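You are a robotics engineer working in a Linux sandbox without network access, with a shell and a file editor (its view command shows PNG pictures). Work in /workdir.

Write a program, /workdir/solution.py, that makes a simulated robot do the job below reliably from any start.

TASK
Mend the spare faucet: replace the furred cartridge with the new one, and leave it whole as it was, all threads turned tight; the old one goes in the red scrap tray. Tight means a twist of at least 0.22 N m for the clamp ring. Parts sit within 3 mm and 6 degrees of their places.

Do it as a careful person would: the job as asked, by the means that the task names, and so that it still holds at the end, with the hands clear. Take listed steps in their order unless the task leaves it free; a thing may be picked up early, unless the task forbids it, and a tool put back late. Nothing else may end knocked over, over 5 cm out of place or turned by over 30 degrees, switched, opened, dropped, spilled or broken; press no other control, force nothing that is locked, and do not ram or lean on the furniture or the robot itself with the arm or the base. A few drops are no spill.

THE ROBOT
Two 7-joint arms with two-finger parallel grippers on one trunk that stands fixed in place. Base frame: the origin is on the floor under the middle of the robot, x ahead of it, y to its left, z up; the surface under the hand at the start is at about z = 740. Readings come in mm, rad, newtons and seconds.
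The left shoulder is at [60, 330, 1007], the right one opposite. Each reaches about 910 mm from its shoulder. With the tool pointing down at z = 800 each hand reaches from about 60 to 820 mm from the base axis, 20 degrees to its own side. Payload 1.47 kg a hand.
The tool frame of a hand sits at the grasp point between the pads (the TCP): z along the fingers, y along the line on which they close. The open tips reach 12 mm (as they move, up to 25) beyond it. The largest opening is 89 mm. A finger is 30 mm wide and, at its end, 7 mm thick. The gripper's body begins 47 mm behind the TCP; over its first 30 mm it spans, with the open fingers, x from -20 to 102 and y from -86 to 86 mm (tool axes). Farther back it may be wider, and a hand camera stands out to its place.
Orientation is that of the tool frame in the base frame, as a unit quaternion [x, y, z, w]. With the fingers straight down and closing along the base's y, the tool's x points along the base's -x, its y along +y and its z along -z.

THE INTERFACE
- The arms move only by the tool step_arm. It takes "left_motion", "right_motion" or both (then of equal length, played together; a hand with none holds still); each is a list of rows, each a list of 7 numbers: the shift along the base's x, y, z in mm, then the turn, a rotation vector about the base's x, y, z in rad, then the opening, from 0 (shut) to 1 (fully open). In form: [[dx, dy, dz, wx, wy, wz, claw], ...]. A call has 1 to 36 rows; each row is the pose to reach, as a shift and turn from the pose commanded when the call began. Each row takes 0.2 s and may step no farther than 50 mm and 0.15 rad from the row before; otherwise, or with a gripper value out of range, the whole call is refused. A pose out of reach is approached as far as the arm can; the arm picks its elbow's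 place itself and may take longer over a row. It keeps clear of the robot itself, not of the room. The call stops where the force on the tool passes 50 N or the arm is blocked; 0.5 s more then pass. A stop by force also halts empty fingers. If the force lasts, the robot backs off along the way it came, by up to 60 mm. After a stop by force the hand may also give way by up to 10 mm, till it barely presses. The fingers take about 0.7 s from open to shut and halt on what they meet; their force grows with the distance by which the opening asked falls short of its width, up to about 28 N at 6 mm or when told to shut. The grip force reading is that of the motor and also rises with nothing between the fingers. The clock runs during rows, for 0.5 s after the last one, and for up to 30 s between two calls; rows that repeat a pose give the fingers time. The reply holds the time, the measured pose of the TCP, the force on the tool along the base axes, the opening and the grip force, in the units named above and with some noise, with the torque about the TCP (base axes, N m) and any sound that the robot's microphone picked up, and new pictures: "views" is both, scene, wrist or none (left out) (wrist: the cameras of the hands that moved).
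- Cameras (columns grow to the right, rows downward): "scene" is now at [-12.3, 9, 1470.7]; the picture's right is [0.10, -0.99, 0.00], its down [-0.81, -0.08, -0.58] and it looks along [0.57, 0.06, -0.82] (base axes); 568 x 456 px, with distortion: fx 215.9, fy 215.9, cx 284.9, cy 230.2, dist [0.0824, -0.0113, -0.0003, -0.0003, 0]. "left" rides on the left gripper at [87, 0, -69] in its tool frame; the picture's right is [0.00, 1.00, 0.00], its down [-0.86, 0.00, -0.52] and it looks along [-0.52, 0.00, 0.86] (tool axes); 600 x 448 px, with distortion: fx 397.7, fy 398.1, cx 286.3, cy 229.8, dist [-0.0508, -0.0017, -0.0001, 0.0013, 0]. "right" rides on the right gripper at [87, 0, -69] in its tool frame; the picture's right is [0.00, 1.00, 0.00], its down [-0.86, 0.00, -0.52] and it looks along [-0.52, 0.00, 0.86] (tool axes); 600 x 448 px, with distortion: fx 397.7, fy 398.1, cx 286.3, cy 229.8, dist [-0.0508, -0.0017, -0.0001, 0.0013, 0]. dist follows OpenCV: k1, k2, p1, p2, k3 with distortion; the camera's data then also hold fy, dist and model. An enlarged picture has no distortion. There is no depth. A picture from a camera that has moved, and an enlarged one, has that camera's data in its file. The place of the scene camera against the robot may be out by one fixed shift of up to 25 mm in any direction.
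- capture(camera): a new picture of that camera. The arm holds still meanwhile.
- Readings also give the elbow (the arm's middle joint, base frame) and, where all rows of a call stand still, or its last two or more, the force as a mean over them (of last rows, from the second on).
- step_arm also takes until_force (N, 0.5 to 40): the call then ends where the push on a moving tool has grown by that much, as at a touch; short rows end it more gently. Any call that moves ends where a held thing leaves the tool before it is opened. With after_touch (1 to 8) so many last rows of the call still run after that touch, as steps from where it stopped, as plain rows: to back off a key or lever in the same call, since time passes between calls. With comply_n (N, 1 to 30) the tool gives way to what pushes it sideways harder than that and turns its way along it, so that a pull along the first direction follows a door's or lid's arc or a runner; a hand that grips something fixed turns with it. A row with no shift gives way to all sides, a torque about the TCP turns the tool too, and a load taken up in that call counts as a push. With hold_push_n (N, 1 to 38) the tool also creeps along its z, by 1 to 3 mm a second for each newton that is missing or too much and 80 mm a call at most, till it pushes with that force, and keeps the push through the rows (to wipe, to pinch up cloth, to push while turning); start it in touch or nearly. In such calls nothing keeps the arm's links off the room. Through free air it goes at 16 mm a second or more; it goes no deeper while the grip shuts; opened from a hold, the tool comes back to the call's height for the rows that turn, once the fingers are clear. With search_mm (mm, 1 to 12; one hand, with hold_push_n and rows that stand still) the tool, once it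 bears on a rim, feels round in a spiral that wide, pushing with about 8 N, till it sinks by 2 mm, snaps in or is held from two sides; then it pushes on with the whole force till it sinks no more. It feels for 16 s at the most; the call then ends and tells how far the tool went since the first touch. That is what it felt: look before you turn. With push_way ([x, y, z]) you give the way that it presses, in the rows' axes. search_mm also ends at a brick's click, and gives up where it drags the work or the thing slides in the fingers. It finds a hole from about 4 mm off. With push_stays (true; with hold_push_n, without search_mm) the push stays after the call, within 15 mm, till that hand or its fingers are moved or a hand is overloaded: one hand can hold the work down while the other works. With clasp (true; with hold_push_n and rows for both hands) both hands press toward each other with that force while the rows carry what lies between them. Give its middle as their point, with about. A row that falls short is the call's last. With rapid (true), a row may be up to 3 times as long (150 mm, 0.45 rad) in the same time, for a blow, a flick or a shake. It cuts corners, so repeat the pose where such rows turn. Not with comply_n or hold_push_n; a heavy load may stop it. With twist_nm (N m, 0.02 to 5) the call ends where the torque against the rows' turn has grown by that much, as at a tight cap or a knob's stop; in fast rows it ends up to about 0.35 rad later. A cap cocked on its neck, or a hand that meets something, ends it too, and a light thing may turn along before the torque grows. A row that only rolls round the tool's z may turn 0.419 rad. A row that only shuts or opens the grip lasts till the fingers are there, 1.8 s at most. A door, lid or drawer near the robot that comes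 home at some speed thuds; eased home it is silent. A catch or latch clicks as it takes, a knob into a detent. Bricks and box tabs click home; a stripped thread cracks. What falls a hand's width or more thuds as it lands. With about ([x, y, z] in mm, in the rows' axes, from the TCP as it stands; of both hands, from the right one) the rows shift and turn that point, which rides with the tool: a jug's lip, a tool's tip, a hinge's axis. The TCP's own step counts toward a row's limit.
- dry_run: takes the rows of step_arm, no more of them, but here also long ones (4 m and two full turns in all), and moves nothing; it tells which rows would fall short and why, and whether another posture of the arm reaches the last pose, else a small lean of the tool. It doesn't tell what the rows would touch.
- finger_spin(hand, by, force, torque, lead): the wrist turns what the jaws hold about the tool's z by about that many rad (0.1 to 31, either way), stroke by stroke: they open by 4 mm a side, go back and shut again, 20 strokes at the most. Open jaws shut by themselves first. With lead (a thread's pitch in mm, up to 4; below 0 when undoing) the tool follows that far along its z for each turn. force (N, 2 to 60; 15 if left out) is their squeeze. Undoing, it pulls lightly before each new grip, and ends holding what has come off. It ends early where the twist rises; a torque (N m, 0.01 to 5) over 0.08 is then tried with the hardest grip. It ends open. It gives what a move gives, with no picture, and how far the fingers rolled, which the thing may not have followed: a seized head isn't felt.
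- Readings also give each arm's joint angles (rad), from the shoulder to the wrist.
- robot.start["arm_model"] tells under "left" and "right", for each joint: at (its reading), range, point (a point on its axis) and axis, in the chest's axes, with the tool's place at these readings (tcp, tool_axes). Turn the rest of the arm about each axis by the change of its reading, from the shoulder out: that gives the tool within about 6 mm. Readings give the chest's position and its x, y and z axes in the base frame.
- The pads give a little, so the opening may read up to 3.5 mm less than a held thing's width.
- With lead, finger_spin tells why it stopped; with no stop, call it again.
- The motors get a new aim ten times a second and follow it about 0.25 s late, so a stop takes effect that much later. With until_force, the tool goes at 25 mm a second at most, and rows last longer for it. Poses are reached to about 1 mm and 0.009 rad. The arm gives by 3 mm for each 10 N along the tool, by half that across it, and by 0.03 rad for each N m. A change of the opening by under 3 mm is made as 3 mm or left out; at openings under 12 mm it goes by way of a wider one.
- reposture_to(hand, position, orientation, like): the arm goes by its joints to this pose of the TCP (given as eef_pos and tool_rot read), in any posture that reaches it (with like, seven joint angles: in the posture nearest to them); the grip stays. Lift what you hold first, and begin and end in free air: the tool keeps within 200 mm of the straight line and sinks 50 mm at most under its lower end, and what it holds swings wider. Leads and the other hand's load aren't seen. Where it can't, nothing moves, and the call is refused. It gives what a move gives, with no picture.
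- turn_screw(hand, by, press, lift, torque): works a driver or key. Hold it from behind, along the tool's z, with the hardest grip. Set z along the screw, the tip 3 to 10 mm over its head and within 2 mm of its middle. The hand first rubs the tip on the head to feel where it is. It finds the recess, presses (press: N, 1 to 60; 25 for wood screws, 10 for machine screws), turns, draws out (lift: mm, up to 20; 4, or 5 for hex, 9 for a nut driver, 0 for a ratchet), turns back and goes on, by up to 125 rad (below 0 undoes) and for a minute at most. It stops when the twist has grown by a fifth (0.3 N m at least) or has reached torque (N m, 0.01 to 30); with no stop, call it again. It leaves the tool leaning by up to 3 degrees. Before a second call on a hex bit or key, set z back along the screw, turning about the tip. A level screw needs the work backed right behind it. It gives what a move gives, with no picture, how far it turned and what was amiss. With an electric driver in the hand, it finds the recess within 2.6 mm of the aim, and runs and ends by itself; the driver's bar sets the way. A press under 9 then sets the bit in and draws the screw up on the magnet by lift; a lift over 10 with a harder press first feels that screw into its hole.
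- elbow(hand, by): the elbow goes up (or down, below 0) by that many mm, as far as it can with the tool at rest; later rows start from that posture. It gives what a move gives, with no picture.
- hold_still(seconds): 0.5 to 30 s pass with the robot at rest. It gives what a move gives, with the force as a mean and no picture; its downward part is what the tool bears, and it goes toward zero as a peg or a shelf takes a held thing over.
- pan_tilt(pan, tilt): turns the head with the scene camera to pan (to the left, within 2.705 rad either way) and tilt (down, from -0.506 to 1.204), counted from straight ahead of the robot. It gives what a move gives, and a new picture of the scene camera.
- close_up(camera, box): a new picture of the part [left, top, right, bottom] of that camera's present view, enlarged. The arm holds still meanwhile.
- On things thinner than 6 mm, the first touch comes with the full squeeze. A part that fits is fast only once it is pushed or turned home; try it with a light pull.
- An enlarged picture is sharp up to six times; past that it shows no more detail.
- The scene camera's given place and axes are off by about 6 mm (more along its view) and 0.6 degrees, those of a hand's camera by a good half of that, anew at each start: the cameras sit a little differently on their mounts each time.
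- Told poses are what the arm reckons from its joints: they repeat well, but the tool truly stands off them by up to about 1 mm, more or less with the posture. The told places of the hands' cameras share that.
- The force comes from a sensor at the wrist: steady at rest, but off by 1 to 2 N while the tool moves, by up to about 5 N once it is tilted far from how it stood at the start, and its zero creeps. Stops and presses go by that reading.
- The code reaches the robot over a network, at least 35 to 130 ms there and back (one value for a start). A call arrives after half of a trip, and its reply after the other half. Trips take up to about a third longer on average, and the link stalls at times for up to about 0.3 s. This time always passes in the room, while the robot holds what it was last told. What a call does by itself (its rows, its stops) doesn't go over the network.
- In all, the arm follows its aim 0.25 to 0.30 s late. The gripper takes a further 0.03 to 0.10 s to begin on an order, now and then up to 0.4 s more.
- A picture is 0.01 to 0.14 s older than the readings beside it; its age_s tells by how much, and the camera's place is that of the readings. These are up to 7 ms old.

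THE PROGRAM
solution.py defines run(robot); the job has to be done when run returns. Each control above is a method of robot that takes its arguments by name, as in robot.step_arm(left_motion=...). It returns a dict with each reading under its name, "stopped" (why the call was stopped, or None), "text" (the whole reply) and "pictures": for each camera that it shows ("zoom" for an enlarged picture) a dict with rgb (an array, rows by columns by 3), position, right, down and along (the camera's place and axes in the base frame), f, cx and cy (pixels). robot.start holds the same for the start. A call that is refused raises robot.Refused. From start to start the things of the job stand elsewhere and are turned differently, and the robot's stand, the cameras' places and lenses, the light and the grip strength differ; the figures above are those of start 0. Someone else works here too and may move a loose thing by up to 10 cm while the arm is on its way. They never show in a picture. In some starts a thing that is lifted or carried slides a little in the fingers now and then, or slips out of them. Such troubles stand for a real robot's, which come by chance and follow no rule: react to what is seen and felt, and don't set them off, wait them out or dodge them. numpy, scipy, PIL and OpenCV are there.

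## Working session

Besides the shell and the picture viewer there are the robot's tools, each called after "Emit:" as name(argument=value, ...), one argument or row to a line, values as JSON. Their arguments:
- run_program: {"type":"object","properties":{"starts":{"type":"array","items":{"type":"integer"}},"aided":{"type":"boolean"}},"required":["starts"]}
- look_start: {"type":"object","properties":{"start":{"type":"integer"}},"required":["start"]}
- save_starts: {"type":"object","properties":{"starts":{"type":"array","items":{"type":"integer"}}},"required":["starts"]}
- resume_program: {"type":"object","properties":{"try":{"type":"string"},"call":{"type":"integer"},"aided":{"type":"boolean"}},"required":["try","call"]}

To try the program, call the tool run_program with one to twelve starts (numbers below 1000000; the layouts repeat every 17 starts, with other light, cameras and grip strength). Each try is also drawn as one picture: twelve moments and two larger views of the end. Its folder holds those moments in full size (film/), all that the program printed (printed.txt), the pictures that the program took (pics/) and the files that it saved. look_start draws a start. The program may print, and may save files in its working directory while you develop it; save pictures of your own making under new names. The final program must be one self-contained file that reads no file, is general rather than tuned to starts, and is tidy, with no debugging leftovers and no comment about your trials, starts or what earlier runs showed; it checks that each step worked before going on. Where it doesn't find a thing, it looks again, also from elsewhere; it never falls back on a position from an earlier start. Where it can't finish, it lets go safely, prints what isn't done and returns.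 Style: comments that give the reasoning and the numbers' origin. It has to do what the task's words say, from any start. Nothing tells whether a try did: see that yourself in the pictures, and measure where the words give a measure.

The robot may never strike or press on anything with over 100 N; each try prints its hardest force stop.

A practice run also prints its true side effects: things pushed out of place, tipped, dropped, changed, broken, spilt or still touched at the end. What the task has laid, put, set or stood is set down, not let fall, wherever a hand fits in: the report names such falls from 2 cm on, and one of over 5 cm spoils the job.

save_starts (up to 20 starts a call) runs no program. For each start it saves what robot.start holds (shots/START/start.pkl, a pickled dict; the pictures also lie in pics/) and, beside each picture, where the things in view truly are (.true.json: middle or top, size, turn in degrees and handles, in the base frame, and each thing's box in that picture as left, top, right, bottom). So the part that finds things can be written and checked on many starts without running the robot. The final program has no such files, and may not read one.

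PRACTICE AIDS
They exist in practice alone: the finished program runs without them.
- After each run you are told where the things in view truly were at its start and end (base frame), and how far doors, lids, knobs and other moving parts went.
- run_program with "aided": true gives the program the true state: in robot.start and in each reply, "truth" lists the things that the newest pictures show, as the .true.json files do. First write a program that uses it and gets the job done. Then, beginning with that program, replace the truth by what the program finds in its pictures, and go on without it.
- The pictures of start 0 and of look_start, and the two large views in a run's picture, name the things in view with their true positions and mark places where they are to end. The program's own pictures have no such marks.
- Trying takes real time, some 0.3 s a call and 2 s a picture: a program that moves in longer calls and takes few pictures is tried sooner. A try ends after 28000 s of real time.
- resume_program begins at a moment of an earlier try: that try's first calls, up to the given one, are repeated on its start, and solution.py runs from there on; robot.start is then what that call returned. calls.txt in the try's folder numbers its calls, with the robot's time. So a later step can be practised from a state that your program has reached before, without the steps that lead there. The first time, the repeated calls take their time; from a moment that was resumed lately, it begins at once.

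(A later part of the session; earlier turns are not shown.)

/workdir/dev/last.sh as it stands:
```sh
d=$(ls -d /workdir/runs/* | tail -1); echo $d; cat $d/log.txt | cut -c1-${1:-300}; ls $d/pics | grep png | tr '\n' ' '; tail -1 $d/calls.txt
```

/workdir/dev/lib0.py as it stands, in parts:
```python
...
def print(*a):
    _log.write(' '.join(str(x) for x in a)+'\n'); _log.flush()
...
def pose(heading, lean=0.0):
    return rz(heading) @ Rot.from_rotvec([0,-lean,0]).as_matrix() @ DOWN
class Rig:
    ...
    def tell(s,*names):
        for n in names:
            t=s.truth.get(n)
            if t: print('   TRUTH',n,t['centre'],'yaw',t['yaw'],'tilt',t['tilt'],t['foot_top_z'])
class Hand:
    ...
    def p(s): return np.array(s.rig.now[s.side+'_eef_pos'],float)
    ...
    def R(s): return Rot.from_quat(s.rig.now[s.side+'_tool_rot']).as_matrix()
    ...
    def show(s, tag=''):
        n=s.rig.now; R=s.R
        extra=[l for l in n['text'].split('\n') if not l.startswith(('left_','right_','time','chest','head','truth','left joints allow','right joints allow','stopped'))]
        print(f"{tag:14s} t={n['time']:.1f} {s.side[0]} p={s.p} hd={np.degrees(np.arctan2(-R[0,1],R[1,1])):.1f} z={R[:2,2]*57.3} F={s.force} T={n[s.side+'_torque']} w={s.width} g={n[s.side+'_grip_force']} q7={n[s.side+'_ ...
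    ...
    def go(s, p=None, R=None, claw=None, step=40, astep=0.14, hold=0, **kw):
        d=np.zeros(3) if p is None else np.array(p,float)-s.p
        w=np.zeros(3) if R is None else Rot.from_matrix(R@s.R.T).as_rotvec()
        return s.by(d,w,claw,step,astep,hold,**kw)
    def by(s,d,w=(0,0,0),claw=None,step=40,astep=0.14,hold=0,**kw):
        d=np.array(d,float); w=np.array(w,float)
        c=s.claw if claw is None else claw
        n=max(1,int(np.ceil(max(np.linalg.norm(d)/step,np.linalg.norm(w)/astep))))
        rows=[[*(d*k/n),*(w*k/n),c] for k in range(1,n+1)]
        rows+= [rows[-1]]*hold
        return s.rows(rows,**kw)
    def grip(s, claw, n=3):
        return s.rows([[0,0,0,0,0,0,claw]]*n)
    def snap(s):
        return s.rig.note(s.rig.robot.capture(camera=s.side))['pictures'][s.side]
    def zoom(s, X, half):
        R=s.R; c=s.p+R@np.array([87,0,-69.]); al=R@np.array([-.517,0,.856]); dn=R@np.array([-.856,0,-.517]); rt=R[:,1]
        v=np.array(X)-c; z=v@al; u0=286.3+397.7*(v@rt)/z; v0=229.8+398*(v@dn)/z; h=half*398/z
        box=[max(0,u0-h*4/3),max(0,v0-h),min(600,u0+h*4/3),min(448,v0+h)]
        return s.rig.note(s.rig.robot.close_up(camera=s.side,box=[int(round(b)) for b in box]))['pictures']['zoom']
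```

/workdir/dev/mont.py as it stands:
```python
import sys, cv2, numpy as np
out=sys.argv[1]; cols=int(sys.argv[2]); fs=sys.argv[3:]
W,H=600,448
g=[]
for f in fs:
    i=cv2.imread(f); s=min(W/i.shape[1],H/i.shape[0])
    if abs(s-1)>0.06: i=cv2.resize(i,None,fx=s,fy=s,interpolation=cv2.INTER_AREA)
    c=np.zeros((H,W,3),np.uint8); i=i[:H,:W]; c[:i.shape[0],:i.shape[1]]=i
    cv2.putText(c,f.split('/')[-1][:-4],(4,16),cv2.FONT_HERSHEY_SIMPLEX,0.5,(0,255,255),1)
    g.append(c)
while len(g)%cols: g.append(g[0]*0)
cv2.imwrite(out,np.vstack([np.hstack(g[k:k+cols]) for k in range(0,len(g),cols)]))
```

```bash
bash /workdir/dev/last.sh 600
```

```text
/workdir/runs/009_start0
carry          t=118.8 r p=[370.3  69.7 945. ] hd=-90.2 z=[ 0.16 -0.  ] F=[-0.1 -0.3 -0.4] T=[0.02, -0.01, 0.0] w=52.5 g=27.7 q7=-0.682 stop= []
set dome       t=122.2 r p=[369.8  71.1 781.1] hd=-90.2 z=[ 0.08 -0.08] F=[ 0.2 -0.2  0. ] T=[0.04, -0.01, 0.0] w=52.5 g=28.0 q7=-0.763 stop=stopped in row 6 (right hand): the force on the tool changed by as muc []
   TRUTH dome cover [370.0, 71.0, 755.0] yaw -105.0 tilt 0 [740.0, 771.0]
at ring        t=129.6 r p=[512.4 -35.4 855. ] hd=-89.8 z=[-0.24 -0.08] F=[ 0.1 -0.2 -0.1] T=[0.02, 0.01, -0.01] w=70.0 g=0.1 q7=-1.112 stop= []
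ring grip      t=131.7 r p=[512.5 -35.5 855.2] hd=-89.8 z=[-0.16 -0.  ] F=[ 1.4  0.7 -0.2] T=[-0.07, -0.2, -0.14] w=45.5 g=28.2 q7=-1.112 stop= []
spin           t=193.5 r p=[512.5 -35.8 858.9] hd=-93.9 z=[ 0.21 -1.06] F=[-0.2  0.1 -0.6] T=[-0.02, -0.03, -0.01] w=68.2 g=0.0 q7=-0.862 stop= ['fingers rolled: -12.497', 'strokes: 6']
   TRUTH clamp ring [513.0, -36.0, 841.0] yaw -109.0 tilt 0 [833.0, 849.0]
   TRUTH spare faucet [504.0, -70.0, 790.0] yaw -105.0 tilt 0 [740.0, 840.0]
spin           t=256.7 r p=[512.3 -34.5 863.2] hd=46.4 z=[ 0.26 -0.89] F=[ 0.   0.  -0.4] T=[-0.01, 0.0, -0.01] w=69.3 g=0.1 q7=-3.058 stop= ['fingers rolled: -11.886', 'strokes: 7']
   TRUTH clamp ring [512.0, -36.0, 842.0] yaw 177.0 tilt 0 [834.0, 850.0]
   TRUTH spare faucet [504.0, -70.0, 790.0] yaw -104.0 tilt 0 [740.0, 840.0]
spin           t=313.3 r p=[511.6 -35.5 865.2] hd=-124.6 z=[ 0.02 -0.77] F=[-0.3  0.3 -0.6] T=[-0.06, -0.05, -0.01] w=69.6 g=0.1 q7=-0.276 stop=it turns too hard, or the strokes slip, at about 0.82 N m ['fingers rolled: -4.154', 'strokes: 6']
   TRUTH clamp ring [512.0, -36.0, 842.0] yaw 176.0 tilt 0 [834.0, 850.0]
   TRUTH spare faucet [503.0, -70.0, 790.0] yaw -103.0 tilt 0 [740.0, 840.0]
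spin           t=390.0 r p=[510.3 -35.5 868.2] hd=178.8 z=[ 0.33 -1.61] F=[-0.3  0.8 -1.1] T=[-0.12, -0.05, -0.01] w=70.3 g=0.0 q7=0.679 stop= ['fingers rolled: -7.435', 'strokes: 8']
   TRUTH clamp ring [510.0, -36.0, 842.0] yaw 25.0 tilt 0 [834.0, 850.0]
   TRUTH spare faucet [503.0, -70.0, 790.0] yaw -102.0 tilt 0 [740.0, 840.0]
up             t=393.7 r p=[510.6 -35.  939.3] hd=178.8 z=[ 0.33 -1.49] F=[-0.1  0.7 -1.6] T=[-0.1, -0.03, -0.01] w=47.2 g=28.0 q7=0.66 stop= []
   TRUTH clamp ring [511.0, -36.0, 912.0] yaw 25.0 tilt 0 [904.0, 920.0]
   TRUTH furred cartridge [510.0, -36.0, 845.0] yaw -102.0 tilt 0 [806.0, 884.0]
carry          t=396.9 r p=[459.8 110.2 938.9] hd=-89.8 z=[0.16 0.16] F=[-0.2  0.8 -1.8] T=[-0.12, -0.03, -0.01] w=47.2 g=27.8 q7=-0.602 stop= []
set ring       t=400.6 r p=[460.3 109.8 775.2] hd=-90.0 z=[0.24 0.08] F=[-0.3  0.9 -1. ] T=[-0.12, -0.07, -0.01] w=47.2 g=28.2 q7=-0.531 stop=stopped in row 8 (right hand): the force on the tool changed by as muc []
   TRUTH clamp ring [461.0, 110.0, 748.0] yaw 116.0 tilt 0 [740.0, 756.0]
cart grip      t=410.3 r p=[510.7 -35.6 870.2] hd=-89.9 z=[-0.16 -0.  ] F=[-3.5  0.5  0.1] T=[-0.11, 0.07, 0.01] w=24.5 g=27.9 q7=-0.881 stop= []
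pull           t=411.2 r p=[510.8 -35.7 870.6] hd=-89.9 z=[-0.32 -0.  ] F=[-2.8  1.7 -2.4] T=[-0.08, 0.09, -0.01] w=24.5 g=27.9 q7=-0.883 stop= []
pull           t=412.1 r p=[511.  -35.5 871.6] hd=-89.9 z=[-0.24 -0.08] F=[-3.4  0.7 -2.6] T=[-0.14, 0.06, -0.01] w=24.5 g=28.1 q7=-0.881 stop= []
pull           t=413.0 r p=[510.9 -35.6 873.9] hd=-89.8 z=[-0.32 -0.  ] F=[-3.3  1.5 -2.4] T=[-0.09, 0.12, -0.02] w=24.5 g=27.5 q7=-0.885 stop= []
pull           t=413.9 r p=[510.9 -35.5 876.1] hd=-89.8 z=[-0.32 -0.16] F=[-3.4  0.8 -2.6] T=[-0.17, 0.08, -0.01] w=24.5 g=28.3 q7=-0.885 stop= []
pull           t=414.8 r p=[511.  -35.4 878.3] hd=-89.8 z=[-0.32 -0.  ] F=[-3.2  1.7 -2.4] T=[-0.1, 0.11, -0.01] w=24.5 g=27.7 q7=-0.888 stop= []
pull           t=415.7 r p=[511.1 -35.4 879.4] hd=-89.8 z=[-0.41 -0.08] F=[-3.1  0.8 -2.3] T=[-0.14, 0.09, -0.01] w=24.5 g=28.2 q7=-0.887 stop= []
pull           t=416.5 r p=[511.  -35.4 881.9] hd=-89.8 z=[-0.24 -0.08] F=[-2.9  0.7 -2.2] T=[-0.12, 0.11, -0.02] w=24.5 g=27.5 q7=-0.888 stop= []
pull           t=417.4 r p=[511.  -35.6 884.2] hd=-89.8 z=[-0.32 -0.  ] F=[-2.8  1.6 -2.4] T=[-0.06, 0.12, -0.02] w=24.5 g=27.8 q7=-0.892 stop= []
up             t=420.1 r p=[512.5 -36.  936.1] hd=-90.0 z=[0.16 0.  ] F=[-0.1  0.8 -1.7] T=[-0.13, -0.03, -0.01] w=24.5 g=28.3 q7=-0.909 stop= []
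   TRUTH furred cartridge [513.0, -36.0, 911.0] yaw -102.0 tilt 0 [872.0, 950.0]
   TRUTH spare faucet [503.0, -70.0, 790.0] yaw -102.0 tilt 0 [740.0, 840.0]
112_zoom.png 121_right.png 125_right.png 128_right.png 131_right.png 134_right.png 137_right.png 140_right.png 142_right.png 148_right.png 151_right.png 152_zoom.png 155_right.png 166_right.png 138 420.2 s capture
```

```bash
cd /workdir; cat > dev/e8.py <<'EOF'
def run(robot):
    g=Rig(robot); r=Hand(g,'right'); l=Hand(g,'left')
    H=np.radians(-90)
    r.claw=0
    r.snap()
    P=np.array(g.truth['spare faucet']['centre'][:2])-35*np.array([np.cos(np.radians(-102)),np.sin(np.radians(-102))]); print(P)
    def setdown(xy,z,tag,claw):
        r.go([*xy,r.p[2]],pose(H)); r.show('carry'); r.go([*xy,z+22]); r.by([0,0,-32],step=2,until_force=3); r.show('set '+tag)
        r.grip(claw/89); r.by([0,0,80]); r.snap(); r.go([*xy,950],claw=1)
    setdown([560,100],804,'old',50); g.tell('furred cartridge')
    r.go([*P,950]); r.snap(); r.zoom([*P,840],35)
    r.go([*P,880]); r.snap(); r.zoom([*P,840],35)
    r.go([*P,950])
    C=np.array([416,-246.])
    r.go([*C,950]); r.go([*C,880]); r.snap(); r.zoom([*C,790],50)
    r.go([*C,807],claw=55/89); r.grip(0,5); r.show('new grip'); r.snap()
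    r.go([*C,940]); r.snap(); g.tell('new cartridge'); r.show('lifted')
    r.go([*P,940]); r.snap(); g.tell('new cartridge'); r.show('over')
    r.go([*P,912]); r.snap()
    r.by([0,0,-50],step=2,until_force=5); r.show('insert'); r.snap(); g.tell('new cartridge','spare faucet')
EOF
cat dev/lib0.py dev/e8.py > solution.py
```

```text
(no output)
```

Emit:
resume_program(
  try="009_start0",
  call=138,
  aided=true,
)

```text
start 0: the program ran to its end; ended at 454 s after 30 calls; force stops 0; side effects: none; picture: runs/010_start0/film.png
truly, at the start (base frame, mm): spare faucet middle [504.0, -70.0, 790.0], turned -104.0 degrees; new cartridge middle [416.0, -246.0, 783.0], turned -85.0 degrees; dome cover middle [513.0, -36.0, 844.0], turned -104.0 degrees; faucet lever middle [504.0, -68.0, 878.0], turned -104.0 degrees; scrap tray top [521.0, 313.0, 744.0], turned -81.0 degrees; red scrap tray middle [521.0, 313.0, 755.0], turned -81.0 degrees; white parts tray middle [429.0, -285.0, 747.0], turned -85.0 degrees; faucet leaflet middle [777.0, 7.0, 873.0], turned -81.0 degrees
truly, at the end (base frame, mm): spare faucet middle [503.0, -70.0, 790.0], turned -102.0 degrees; new cartridge middle [415.0, -248.0, 783.0], turned -90.0 degrees; clamp ring middle [461.0, 110.0, 748.0], turned 116.0 degrees; dome cover middle [370.0, 71.0, 755.0], turned -105.0 degrees; faucet lever middle [370.0, -53.0, 754.0], turned -91.0 degrees; furred cartridge middle [560.0, 101.0, 779.0], turned -102.0 degrees; scrap tray top [521.0, 313.0, 744.0], turned -81.0 degrees; red scrap tray middle [521.0, 313.0, 755.0], turned -81.0 degrees; faucet leaflet middle [777.0, 7.0, 873.0], turned -81.0 degrees; white parts tray middle [429.0, -285.0, 747.0],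 turned -85.0 degrees
```

```bash
bash /workdir/dev/last.sh 600
```

```text
/workdir/runs/010_start0
[510.28 -35.76]
carry          t=421.8 r p=[560.7  99.7 935.7] hd=-90.1 z=[-0.08 -0.08] F=[ 0.   0.7 -1.2] T=[-0.11, -0.02, -0.01] w=24.5 g=27.9 q7=-0.737 stop= []
set old        t=427.4 r p=[560.6 101.  804. ] hd=-90.0 z=[-0.16  0.  ] F=[ 0.1  0.8 -0.5] T=[-0.08, -0.04, -0.01] w=24.5 g=27.7 q7=-0.703 stop=stopped in row 14 (right hand): the force on the tool changed by as mu []
   TRUTH furred cartridge [560.0, 101.0, 779.0] yaw -102.0 tilt 0 [740.0, 818.0]
new grip       t=442.9 r p=[ 414.7 -245.5  806.6] hd=-90.0 z=[-0.16  0.  ] F=[-0.1  0.8 -0.7] T=[-0.11, -0.01, -0.01] w=24.8 g=27.8 q7=-1.349 stop= []
   TRUTH new cartridge [415.0, -248.0, 783.0] yaw -90.0 tilt 0 [744.0, 822.0]
lifted         t=444.4 r p=[ 416.4 -246.8  939.1] hd=-90.0 z=[0. 0.] F=[-0.2  0.8 -1.3] T=[-0.12, -0.03, -0.01] w=0.0 g=22.0 q7=-1.398 stop=stopped in row 4 (right hand): the held thing left the tool; the comma []
   TRUTH new cartridge [415.0, -248.0, 783.0] yaw -90.0 tilt 0 [744.0, 822.0]
over           t=446.6 r p=[510.  -35.5 939.4] hd=-90.0 z=[-0.24 -0.08] F=[-0.2  0.6 -1. ] T=[-0.1, -0.03, 0.0] w=0.0 g=22.7 q7=-0.913 stop= []
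insert         t=453.4 r p=[510.9 -36.1 862.4] hd=-90.0 z=[-0.08 -0.08] F=[-0.1  0.9 -1. ] T=[-0.14, -0.03, -0.01] w=0.0 g=22.3 q7=-0.88 stop= []
   TRUTH new cartridge [415.0, -248.0, 783.0] yaw -90.0 tilt 0 [744.0, 822.0]
   TRUTH spare faucet [503.0, -70.0, 790.0] yaw -102.0 tilt 0 [740.0, 840.0]
167_right.png 168_right.png 174_right.png 178_right.png 179_zoom.png 181_right.png 182_zoom.png 186_right.png 187_zoom.png 190_right.png 192_right.png 194_right.png 196_right.png 198_right.png 168 453.5 s capture
```

```bash
cd /workdir; d=runs/010_start0/pics; e=runs/009_start0/pics; python3 dev/mont.py dev/m.png 3 $d/179_zoom.png $d/182_zoom.png $d/187_zoom.png $d/190_right.png $e/142_right.png $e/148_right.png
```

```text
(no output)
```

View /workdir/dev/m.png

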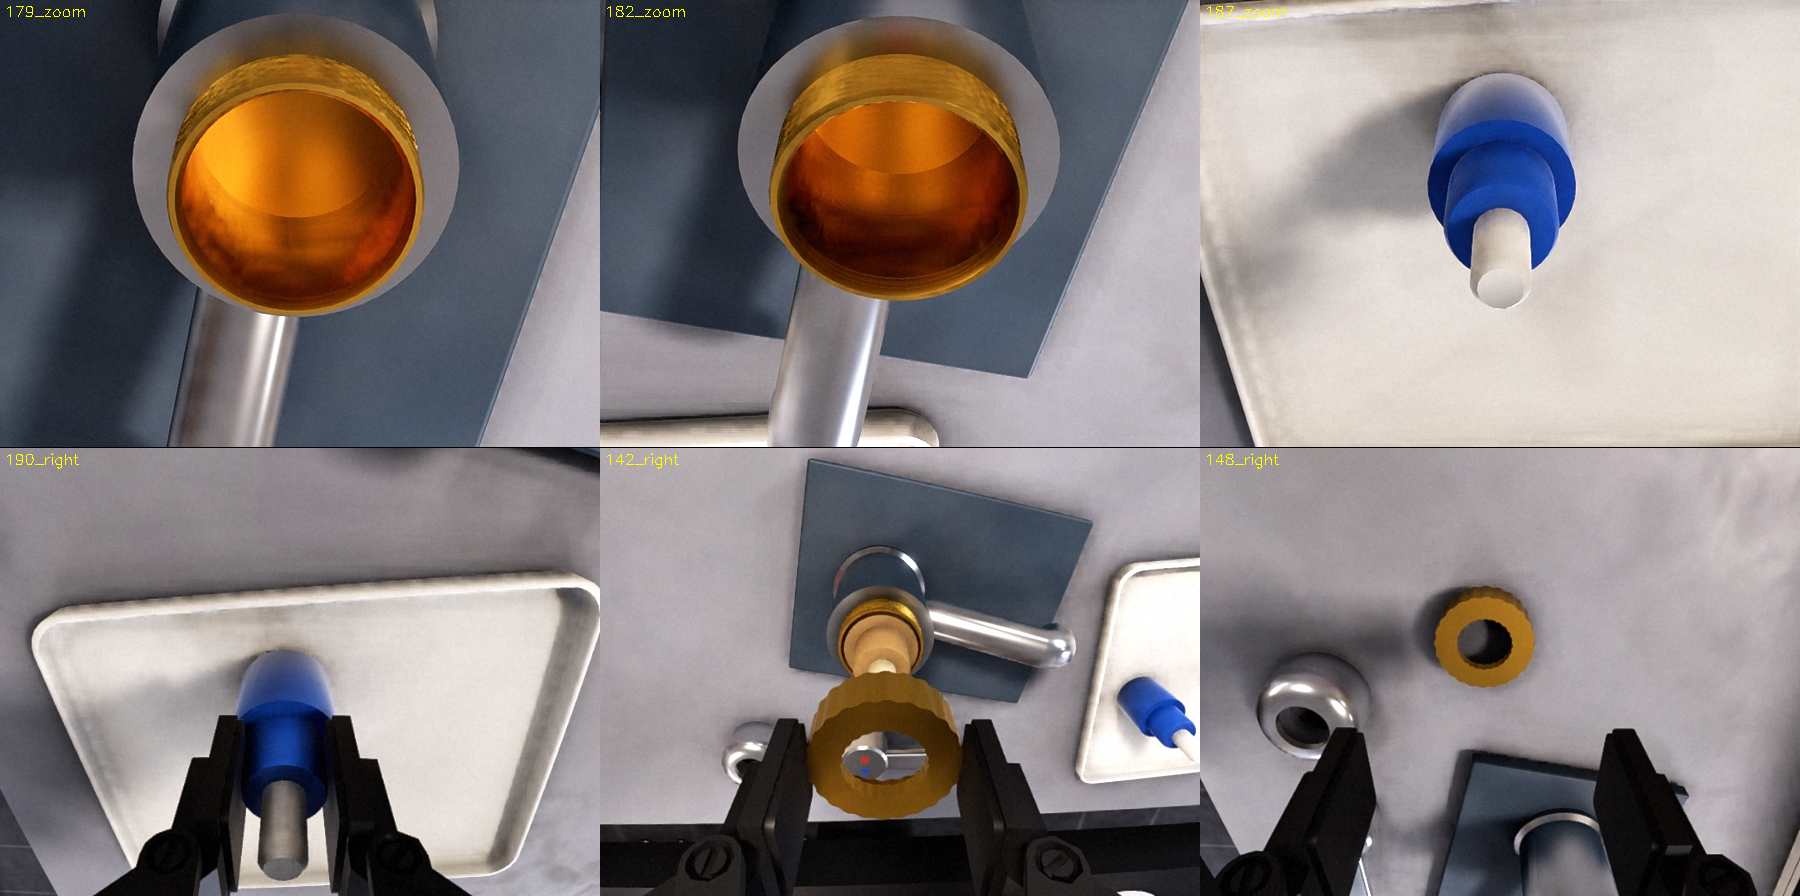

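```bash
cd /workdir; cat > dev/e9.py <<'EOF'
def run(robot):
    g=Rig(robot); r=Hand(g,'right'); l=Hand(g,'left')
    H=np.radians(-90)
    r.claw=0
    r.by([0,0,80]); r.grip(1)
    P=np.array([510.6,-35.9])
    def pick(name,z,claw,off=0):
        for k in range(3):
            C=np.array(g.truth[name]['centre'][:2])+np.array([0,off])
            r.go([*C,950],pose(H),claw=1); r.go([*C,z+70]); r.snap(); C=np.array(g.truth[name]['centre'][:2])+np.array([0,off])
            r.go([*C,z],claw=claw/89,step=20); r.grip(0,5); r.show('grip '+name); r.snap()
            r.go([*C,950]); r.snap(); g.tell(name); r.show('lifted')
            if r.width>5: break
        r.go([*P,950]); r.snap(); g.tell(name); r.show('over')
    pick('new cartridge',807,55)
    r.go([*P,920]); r.snap()
    r.by([0,0,-60],step=2,until_force=5); r.show('insert'); r.snap(); g.tell('new cartridge','spare faucet')
    r.by([0,0,-6],step=1,until_force=20); r.show('insert'); r.snap(); g.tell('new cartridge','spare faucet')
    r.grip(50/89); r.by([0,0,80]); r.snap(); r.zoom([*P,850],40); g.tell('new cartridge','spare faucet')
    pick('clamp ring',765,68)
    r.go([*P,920]); r.snap()
    r.by([0,0,-70],step=2,until_force=4); r.show('ring on'); r.snap(); g.tell('clamp ring','spare faucet')
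EOF
cat dev/lib0.py dev/e9.py > solution.py
```

```text
(no output)
```

Emit:
resume_program(
  try="010_start0",
  call=168,
  aided=true,
)

```text
start 0: the program ran to its end; ended at 490 s after 36 calls; force stops 2, the hardest at 58 N; side effects: spare ring is still touched; picture: runs/011_start0/film.png
truly, at the start (base frame, mm): spare faucet middle [504.0, -70.0, 790.0], turned -104.0 degrees; new cartridge middle [416.0, -246.0, 783.0], turned -85.0 degrees; dome cover middle [513.0, -36.0, 844.0], turned -104.0 degrees; faucet lever middle [504.0, -68.0, 878.0], turned -104.0 degrees; scrap tray top [521.0, 313.0, 744.0], turned -81.0 degrees; red scrap tray middle [521.0, 313.0, 755.0], turned -81.0 degrees; white parts tray middle [429.0, -285.0, 747.0], turned -85.0 degrees; faucet leaflet middle [777.0, 7.0, 873.0], turned -81.0 degrees
truly, at the end (base frame, mm): spare faucet middle [501.0, -63.0, 790.0], turned -104.0 degrees; new cartridge middle [502.0, -47.0, 865.0], turned -74.0 degrees; clamp ring middle [511.0, -36.0, 891.0], turned 116.0 degrees; dome cover middle [370.0, 71.0, 755.0], turned -105.0 degrees; faucet lever middle [370.0, -53.0, 754.0], turned -91.0 degrees; furred cartridge middle [560.0, 101.0, 779.0], turned -102.0 degrees; scrap tray top [521.0, 313.0, 744.0], turned -81.0 degrees; red scrap tray middle [521.0, 313.0, 755.0], turned -81.0 degrees; faucet leaflet middle [777.0, 7.0, 873.0], turned -81.0 degrees; white parts tray middle [429.0, -285.0, 747.0], turned -85.0 degrees
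```

```bash
bash /workdir/dev/last.sh 600
```

```text
/workdir/runs/011_start0
grip new cartridge t=464.1 r p=[509.7 -34.6 837.9] hd=-89.2 z=[0.89 0.74] F=[-2.8  0.5 -0.7] T=[-0.19, -0.14, -0.01] w=52.5 g=27.7 q7=-0.876 stop= ['stops so far: 1, the hardest at 58 N']
   TRUTH new cartridge [509.0, -29.0, 846.0] yaw -73.0 tilt 2 [806.0, 885.0]
lifted         t=465.4 r p=[505.8 -40.8 868.3] hd=-89.5 z=[0.16 0.49] F=[ 1.2  0.9 -0.1] T=[-0.22, -0.09, -0.03] w=31.8 g=1.7 q7=-0.906 stop=stopped in row 3 (right hand): the force on the tool passed its limit  ['stops so far: 2, the hardest at 58 N']
   TRUTH new cartridge [509.0, -23.0, 925.0] yaw -73.0 tilt 1 [886.0, 965.0]
over           t=466.8 r p=[508.4 -36.2 948.7] hd=-89.6 z=[-0.24  0.4 ] F=[ 0.   1.2 -1.6] T=[-0.18, 0.0, -0.01] w=25.2 g=28.3 q7=-0.93 stop= ['stops so far: 2, the hardest at 58 N']
insert         t=470.9 r p=[512.2 -35.9 902.9] hd=-89.6 z=[-0.16  0.49] F=[ 0.2  1.1 -0.4] T=[-0.14, 0.0, -0.01] w=24.8 g=27.8 q7=-0.915 stop=stopped in row 12 (right hand): the force on the tool changed by as mu ['stops so far: 2, the hardest at 58 N']
   TRUTH new cartridge [512.0, -23.0, 879.0] yaw -73.0 tilt 1 [840.0, 919.0]
   TRUTH spare faucet [501.0, -63.0, 790.0] yaw -104.0 tilt 0 [740.0, 840.0]
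insert         t=472.8 r p=[512.9 -36.2 902.3] hd=-89.5 z=[-0.17  0.81] F=[-1.6 -1.5  8.9] T=[-0.03, 0.19, 0.06] w=24.8 g=28.2 q7=-0.922 stop= ['stops so far: 2, the hardest at 58 N']
   TRUTH new cartridge [513.0, -23.0, 879.0] yaw -73.0 tilt 1 [840.0, 918.0]
   TRUTH spare faucet [501.0, -63.0, 790.0] yaw -104.0 tilt 0 [740.0, 840.0]
   TRUTH new cartridge [505.0, -45.0, 867.0] yaw -81.0 tilt 35 [822.0, 912.0]
   TRUTH spare faucet [501.0, -63.0, 790.0] yaw -104.0 tilt 0 [740.0, 840.0]
grip clamp ring t=482.9 r p=[460.2 110.  764.2] hd=-90.1 z=[-0.16 -0.16] F=[-0.1  0.8 -0.8] T=[-0.13, -0.04, 0.0] w=47.2 g=28.6 q7=-0.527 stop= ['stops so far: 2, the hardest at 58 N']
   TRUTH clamp ring [462.0, 110.0, 934.0] yaw 116.0 tilt 0 [926.0, 942.0]
lifted         t=484.8 r p=[461.7 109.8 950.8] hd=-90.2 z=[-0.08 -0.08] F=[ 0.1  1.1 -1. ] T=[-0.13, 0.01, -0.01] w=47.2 g=27.9 q7=-0.606 stop= ['stops so far: 2, the hardest at 58 N']
   TRUTH clamp ring [511.0, -37.0, 934.0] yaw 116.0 tilt 0 [926.0, 942.0]
over           t=486.4 r p=[510.4 -36.1 949.7] hd=-90.0 z=[-0.16  0.  ] F=[-0.2  1.1 -1.2] T=[-0.17, -0.02, 0.0] w=47.2 g=27.6 q7=-0.915 stop= ['stops so far: 2, the hardest at 58 N']
ring on        t=490.0 r p=[510.4 -35.9 907.2] hd=-90.2 z=[-0.08 -0.08] F=[-0.4  0.8 -0.6] T=[-0.19, 0.02, 0.0] w=47.2 g=28.0 q7=-0.895 stop=stopped in row 9 (right hand): the force on the tool changed by as muc ['stops so far: 2, the hardest at 58 N']
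   TRUTH clamp ring [511.0, -36.0, 891.0] yaw 116.0 tilt 0 [883.0, 899.0]
   TRUTH spare faucet [501.0, -63.0, 790.0] yaw -104.0 tilt 0 [740.0, 840.0]
200_right.png 205_right.png 208_right.png 210_right.png 213_right.png 215_right.png 217_right.png 219_right.png 222_right.png 223_zoom.png 226_right.png 229_right.png 231_right.png 233_right.png 235_right.png 237_right.png 204 490.1 s capture
```

```bash
cd /workdir; cat > dev/e9.py <<'EOF'
def run(robot):
    g=Rig(robot); r=Hand(g,'right'); l=Hand(g,'left')
    H=np.radians(-90)
    r.claw=0
    r.show('begin'); r.snap(); g.tell('new cartridge')
    if r.width<10: return
    P=np.array([510.6,-35.9])
    def pick(name,z,claw,off=0):
        for k in range(3):
            C=np.array(g.truth[name]['centre'][:2])+np.array([0,off])
            r.go([*C,950],pose(H),claw=1); r.go([*C,z+70]); r.snap(); C=np.array(g.truth[name]['centre'][:2])+np.array([0,off])
            r.go([*C,z],claw=claw/89,step=20); r.grip(0,5); r.show('grip '+name); r.snap()
            r.go([*C,950]); r.snap(); g.tell(name); r.show('lifted')
            if r.width>5: break
        r.go([*P,950]); r.snap(); g.tell(name); r.show('over')
    r.grip(50/89); r.by([0,0,80]); r.snap(); r.zoom([*P,850],40); g.tell('new cartridge','spare faucet')
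    g.truth['clamp ring']={'centre':[461,110,748]}
    pick('clamp ring',765,68)
    r.go([*P,920]); r.snap()
    r.by([0,0,-70],step=2,until_force=4); r.show('ring on'); r.snap(); g.tell('clamp ring','spare faucet')
EOF
cat dev/lib0.py dev/e9.py > solution.py
```

```text
(no output)
```

Emit:
resume_program(
  try="010_start0",
  call=168,
  aided=true,
)

```text
start 0: the program ran to its end; ended at 476 s after 19 calls; force stops 0; side effects: spare ring is still touched; picture: runs/012_start0/film.png
truly, at the start (base frame, mm): spare faucet middle [504.0, -70.0, 790.0], turned -104.0 degrees; new cartridge middle [416.0, -246.0, 783.0], turned -85.0 degrees; dome cover middle [513.0, -36.0, 844.0], turned -104.0 degrees; faucet lever middle [504.0, -68.0, 878.0], turned -104.0 degrees; scrap tray top [521.0, 313.0, 744.0], turned -81.0 degrees; red scrap tray middle [521.0, 313.0, 755.0], turned -81.0 degrees; white parts tray middle [429.0, -285.0, 747.0], turned -85.0 degrees; faucet leaflet middle [777.0, 7.0, 873.0], turned -81.0 degrees
truly, at the end (base frame, mm): spare faucet middle [503.0, -70.0, 790.0], turned -102.0 degrees; new cartridge middle [510.0, -36.0, 845.0], turned -85.0 degrees; clamp ring middle [510.0, -36.0, 842.0], turned 116.0 degrees; dome cover middle [370.0, 71.0, 755.0], turned -105.0 degrees; faucet lever middle [370.0, -53.0, 754.0], turned -91.0 degrees; furred cartridge middle [560.0, 101.0, 779.0], turned -102.0 degrees; scrap tray top [521.0, 313.0, 744.0], turned -81.0 degrees; red scrap tray middle [521.0, 313.0, 755.0], turned -81.0 degrees; faucet leaflet middle [777.0, 7.0, 873.0], turned -81.0 degrees; white parts tray middle [429.0, -285.0, 747.0], turned -85.0 degrees
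```

```bash
bash /workdir/dev/last.sh 600
```

```text
/workdir/runs/012_start0
begin          t=454.2 r p=[510.6 -36.  868.7] hd=-90.0 z=[-0.16  0.  ] F=[-0.9  2.1 -0.5] T=[-0.08, 0.01, -0.01] w=24.8 g=27.5 q7=-0.885 stop= ['taken']
   TRUTH new cartridge [510.0, -36.0, 845.0] yaw -85.0 tilt 0 [806.0, 884.0]
   TRUTH new cartridge [511.0, -36.0, 845.0] yaw -85.0 tilt 0 [806.0, 884.0]
   TRUTH spare faucet [503.0, -70.0, 790.0] yaw -102.0 tilt 0 [740.0, 840.0]
grip clamp ring t=464.6 r p=[460.8 109.3 764.8] hd=-90.0 z=[-0.16  0.  ] F=[ 0.2  1.  -0.8] T=[-0.14, 0.0, -0.01] w=47.2 g=27.6 q7=-0.536 stop= []
   TRUTH clamp ring [461.0, 110.0, 933.0] yaw 116.0 tilt 0 [925.0, 941.0]
lifted         t=466.4 r p=[460.7 109.4 948.3] hd=-90.0 z=[-0.32 -0.16] F=[-0.1  0.7 -2.1] T=[-0.12, -0.01, 0.0] w=47.2 g=27.6 q7=-0.611 stop= []
   TRUTH clamp ring [511.0, -35.0, 935.0] yaw 116.0 tilt 0 [927.0, 943.0]
over           t=468.0 r p=[510.1 -35.1 951.5] hd=-89.9 z=[-0.16 -0.  ] F=[-0.2  1.1 -1.5] T=[-0.16, -0.03, 0.0] w=47.2 g=27.9 q7=-0.918 stop= []
ring on        t=476.2 r p=[510.3 -35.7 859.3] hd=-90.0 z=[-0.57 -0.08] F=[-3.1 -0.1  0.8] T=[-0.12, -0.05, -0.02] w=47.2 g=27.9 q7=-0.88 stop=stopped in row 32 (right hand): the force on the tool changed by as mu []
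   TRUTH clamp ring [510.0, -36.0, 842.0] yaw 116.0 tilt 0 [834.0, 850.0]
   TRUTH spare faucet [503.0, -70.0, 790.0] yaw -102.0 tilt 0 [740.0, 840.0]
201_right.png 202_right.png 205_right.png 206_zoom.png 209_right.png 212_right.png 214_right.png 216_right.png 218_right.png 220_right.png 187 476.3 s capture
```

```bash
cd /workdir; cat > dev/e10.py <<'EOF'
def run(robot):
    g=Rig(robot); r=Hand(g,'right'); l=Hand(g,'left')
    r.claw=0
    def brief(tag):
        n=g.now; R=r.R; t=g.truth['clamp ring']; f=g.truth['spare faucet']
        print(f"{tag} t={n['time']:.0f} p={r.p} hd={np.degrees(np.arctan2(-R[0,1],R[1,1])):.1f} z={R[:2,2]*57.3} F={r.force} T={n['right_torque']} w={r.width} q7={n['right_joint angles'][6]} | {t['centre']} {t['yaw']} {t['tilt']} | {f['centre'][:2]} {f['yaw']}", (n['stopped'] or '')[:80], [x for x in n['text'].split('\n') if x.startswith('heard')])
    r.snap(); brief('begin')
    if r.width<10: return
    P=r.p[:2]
    for stroke in range(6):
        q=g.now['right_joint angles'][6]
        while q<2.2:
            a=min(1.2,2.6-q); n=int(np.ceil(a/0.15))
            r.by([0,0,-1.5*a/6.283],[0,0,-a],astep=0.15,twist_nm=0.15,hold_push_n=3,views='wrist'); brief('turn')
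            q=g.now['right_joint angles'][6]
            if g.now['stopped']: 
                for k in range(8):
                    r.by([0,0,0],[0,0,-0.03],hold=2,views='wrist'); brief('nudge')
                    if g.now['right_torque'][2]>0.45: break
                return
        r.grip(62/89); r.by([0,0,0],[0,0,q+2.5],astep=0.4); r.go([*P,855.5]); brief('back'); r.grip(0,4); brief('grip')
EOF
cat dev/lib0.py dev/e10.py > solution.py
```

```text
(no output)
```

Emit:
resume_program(
  try="012_start0",
  call=187,
  aided=true,
)

```text
start 0: the program ran to its end; ended at 470 s after 1 calls; force stops 0; side effects: cartridge new is still touched; picture: runs/013_start0/film.png
truly, at the start (base frame, mm): spare faucet middle [504.0, -70.0, 790.0], turned -104.0 degrees; new cartridge middle [416.0, -246.0, 783.0], turned -85.0 degrees; dome cover middle [513.0, -36.0, 844.0], turned -104.0 degrees; faucet lever middle [504.0, -68.0, 878.0], turned -104.0 degrees; scrap tray top [521.0, 313.0, 744.0], turned -81.0 degrees; red scrap tray middle [521.0, 313.0, 755.0], turned -81.0 degrees; white parts tray middle [429.0, -285.0, 747.0], turned -85.0 degrees; faucet leaflet middle [777.0, 7.0, 873.0], turned -81.0 degrees
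truly, at the end (base frame, mm): spare faucet middle [503.0, -70.0, 790.0], turned -102.0 degrees; new cartridge middle [511.0, -36.0, 845.0], turned -86.0 degrees; clamp ring middle [477.0, 108.0, 748.0], turned 113.0 degrees; dome cover middle [370.0, 71.0, 755.0], turned -105.0 degrees; faucet lever middle [370.0, -53.0, 754.0], turned -91.0 degrees; furred cartridge middle [560.0, 101.0, 779.0], turned -102.0 degrees; scrap tray top [521.0, 313.0, 744.0], turned -81.0 degrees; red scrap tray middle [521.0, 313.0, 755.0], turned -81.0 degrees; faucet leaflet middle [777.0, 7.0, 873.0], turned -81.0 degrees; white parts tray middle [429.0, -285.0, 747.0], turned -85.0 degrees
```

```bash
bash /workdir/dev/last.sh 600
```

```text
/workdir/runs/013_start0
begin t=470 p=[513.3 -34.1 908.3] hd=-90.0 z=[0.41 0.08] F=[-1.4  0.   3. ] T=[-0.2, 0.05, -0.01] w=0.0 q7=-0.894 | [477.0, 108.0, 748.0] 113.0 0 | [503.0, -70.0] -102.0  []
221_right.png 222_right.png 188 470.4 s capture
```

```bash
cd /workdir; cat > dev/e11.py <<'EOF'
def run(robot):
    g=Rig(robot); r=Hand(g,'right'); l=Hand(g,'left')
    def brief(tag,name='clamp ring'):
        n=g.now; R=r.R; t=g.truth.get(name,{'centre':0,'yaw':0,'tilt':0}); f=g.truth['spare faucet']
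        print(f"{tag} t={n['time']:.0f} p={r.p} hd={np.degrees(np.arctan2(-R[0,1],R[1,1])):.1f} z={R[:2,2]*57.3} F={r.force} T={n['right_torque']} w={r.width} q7={n['right_joint angles'][6]} | {t['centre']} {t['yaw']} {t['tilt']} | {f['centre'][:2]} {f['yaw']}", (n['stopped'] or '')[30:80], [x for x in n['text'].split('\n') if x.startswith('heard')] or '')
    P=np.array(g.truth['dome cover']['centre'][:2],float); H=np.radians(g.truth['spare faucet']['yaw'])
    l.go([400,400,1050])
    def off(name,z,claw,xy,zset):
        r.go([*P,960],pose(H),claw=1)
        for k in range(3):
            r.go([*P,z],claw=claw/89,step=25); r.grip(0,4); r.by([0,0,80],step=10,until_force=20,views='wrist'); brief('off',name)
            if r.width>5: break
            r.grip(1)
        r.go([*xy,r.p[2]]); r.go([*xy,zset+22]); r.by([0,0,-32],step=2,until_force=3,views='wrist'); brief('set',name)
        r.grip(claw/89); r.go([*xy,950])
    off('faucet lever',891,60,P+[-150,0],767)
    off('dome cover',852.5,75,P+[-150,90],765)
    r.go([*P,950],claw=64/89); r.go([*P,855],views='wrist'); brief('at ring')
    total=0
    for stroke in range(5):
        q=g.now['right_joint angles'][6]
        r.by([0,0,0],[0,0,q-2.6],astep=0.4); r.go([*P,855]); brief('back'); r.grip(0,4); brief('grip')
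        if stroke==0:
            for k in range(6):
                r.by([0,0,0],[0,0,0.04],hold=2); brief('nudge')
        for k in range(2):
            a=2.5
            r.by([0,0,1.5*a/6.283],[0,0,a],astep=0.3,views='wrist',twist_nm=0.7); total+=a; brief(f'undo {total/6.283:.2f}')
        z=r.p[2]
        r.by([0,0,8],step=1,until_force=5,views='wrist'); brief('try lift')
        if not g.now['stopped']: break
        r.grip(64/89)
    r.by([0,0,-12],step=1,until_force=3,views='wrist'); brief('back on')
    total=0
    for stroke in range(6):
        for k in range(4):
            a=1.25
            r.by([0,0,-1.5*a/6.283],[0,0,-a],astep=0.15,twist_nm=0.12,views='wrist'); total+=a; brief(f'do {total/6.283:.2f}')
            if g.now['stopped']: 
                for k in range(14):
                    r.by([0,0,0],[0,0,-0.04],hold=2); brief('nudge')
                    if g.now['right_torque'][2]>0.45: break
                r.grip(64/89); r.snap(); brief('open')
                return
        q=g.now['right_joint angles'][6]
        r.grip(64/89); r.by([0,0,0],[0,0,q+2.5],astep=0.4); r.go([*P,855]); brief('back'); r.grip(0,4); brief('grip')
EOF
cat dev/lib0.py dev/e11.py > solution.py
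```

```text
(no output)
```

Emit:
run_program(
  starts=[3],
  aided=true,
)

```text
start 3: the program ran to its end; ended at 180 s after 90 calls; force stops 0; side effects: none; picture: runs/014_start3/film.png
truly, at the start (base frame, mm): spare faucet middle [584.0, -50.0, 790.0], turned -81.0 degrees; new cartridge middle [574.0, -242.0, 783.0], turned -76.0 degrees; dome cover middle [578.0, -15.0, 844.0], turned -81.0 degrees; faucet lever middle [583.0, -48.0, 878.0], turned -81.0 degrees; scrap tray top [573.0, 315.0, 744.0], turned -83.0 degrees; red scrap tray middle [573.0, 315.0, 755.0], turned -83.0 degrees; white parts tray middle [593.0, -279.0, 747.0], turned -76.0 degrees
truly, at the end (base frame, mm): spare faucet middle [584.0, -50.0, 790.0], turned -81.0 degrees; clamp ring middle [578.0, -15.0, 838.0], turned -22.0 degrees; dome cover middle [428.0, 77.0, 755.0], turned -81.0 degrees; faucet lever middle [433.0, -48.0, 754.0], turned -81.0 degrees; furred cartridge middle [578.0, -16.0, 845.0], turned -81.0 degrees; scrap tray top [573.0, 315.0, 744.0], turned -83.0 degrees; white parts tray middle [593.0, -279.0, 747.0], turned -76.0 degrees; faucet leaflet middle [923.0, -92.0, 873.0], turned -104.0 degrees; red scrap tray middle [573.0, 315.0, 755.0], turned -83.0 degrees
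```

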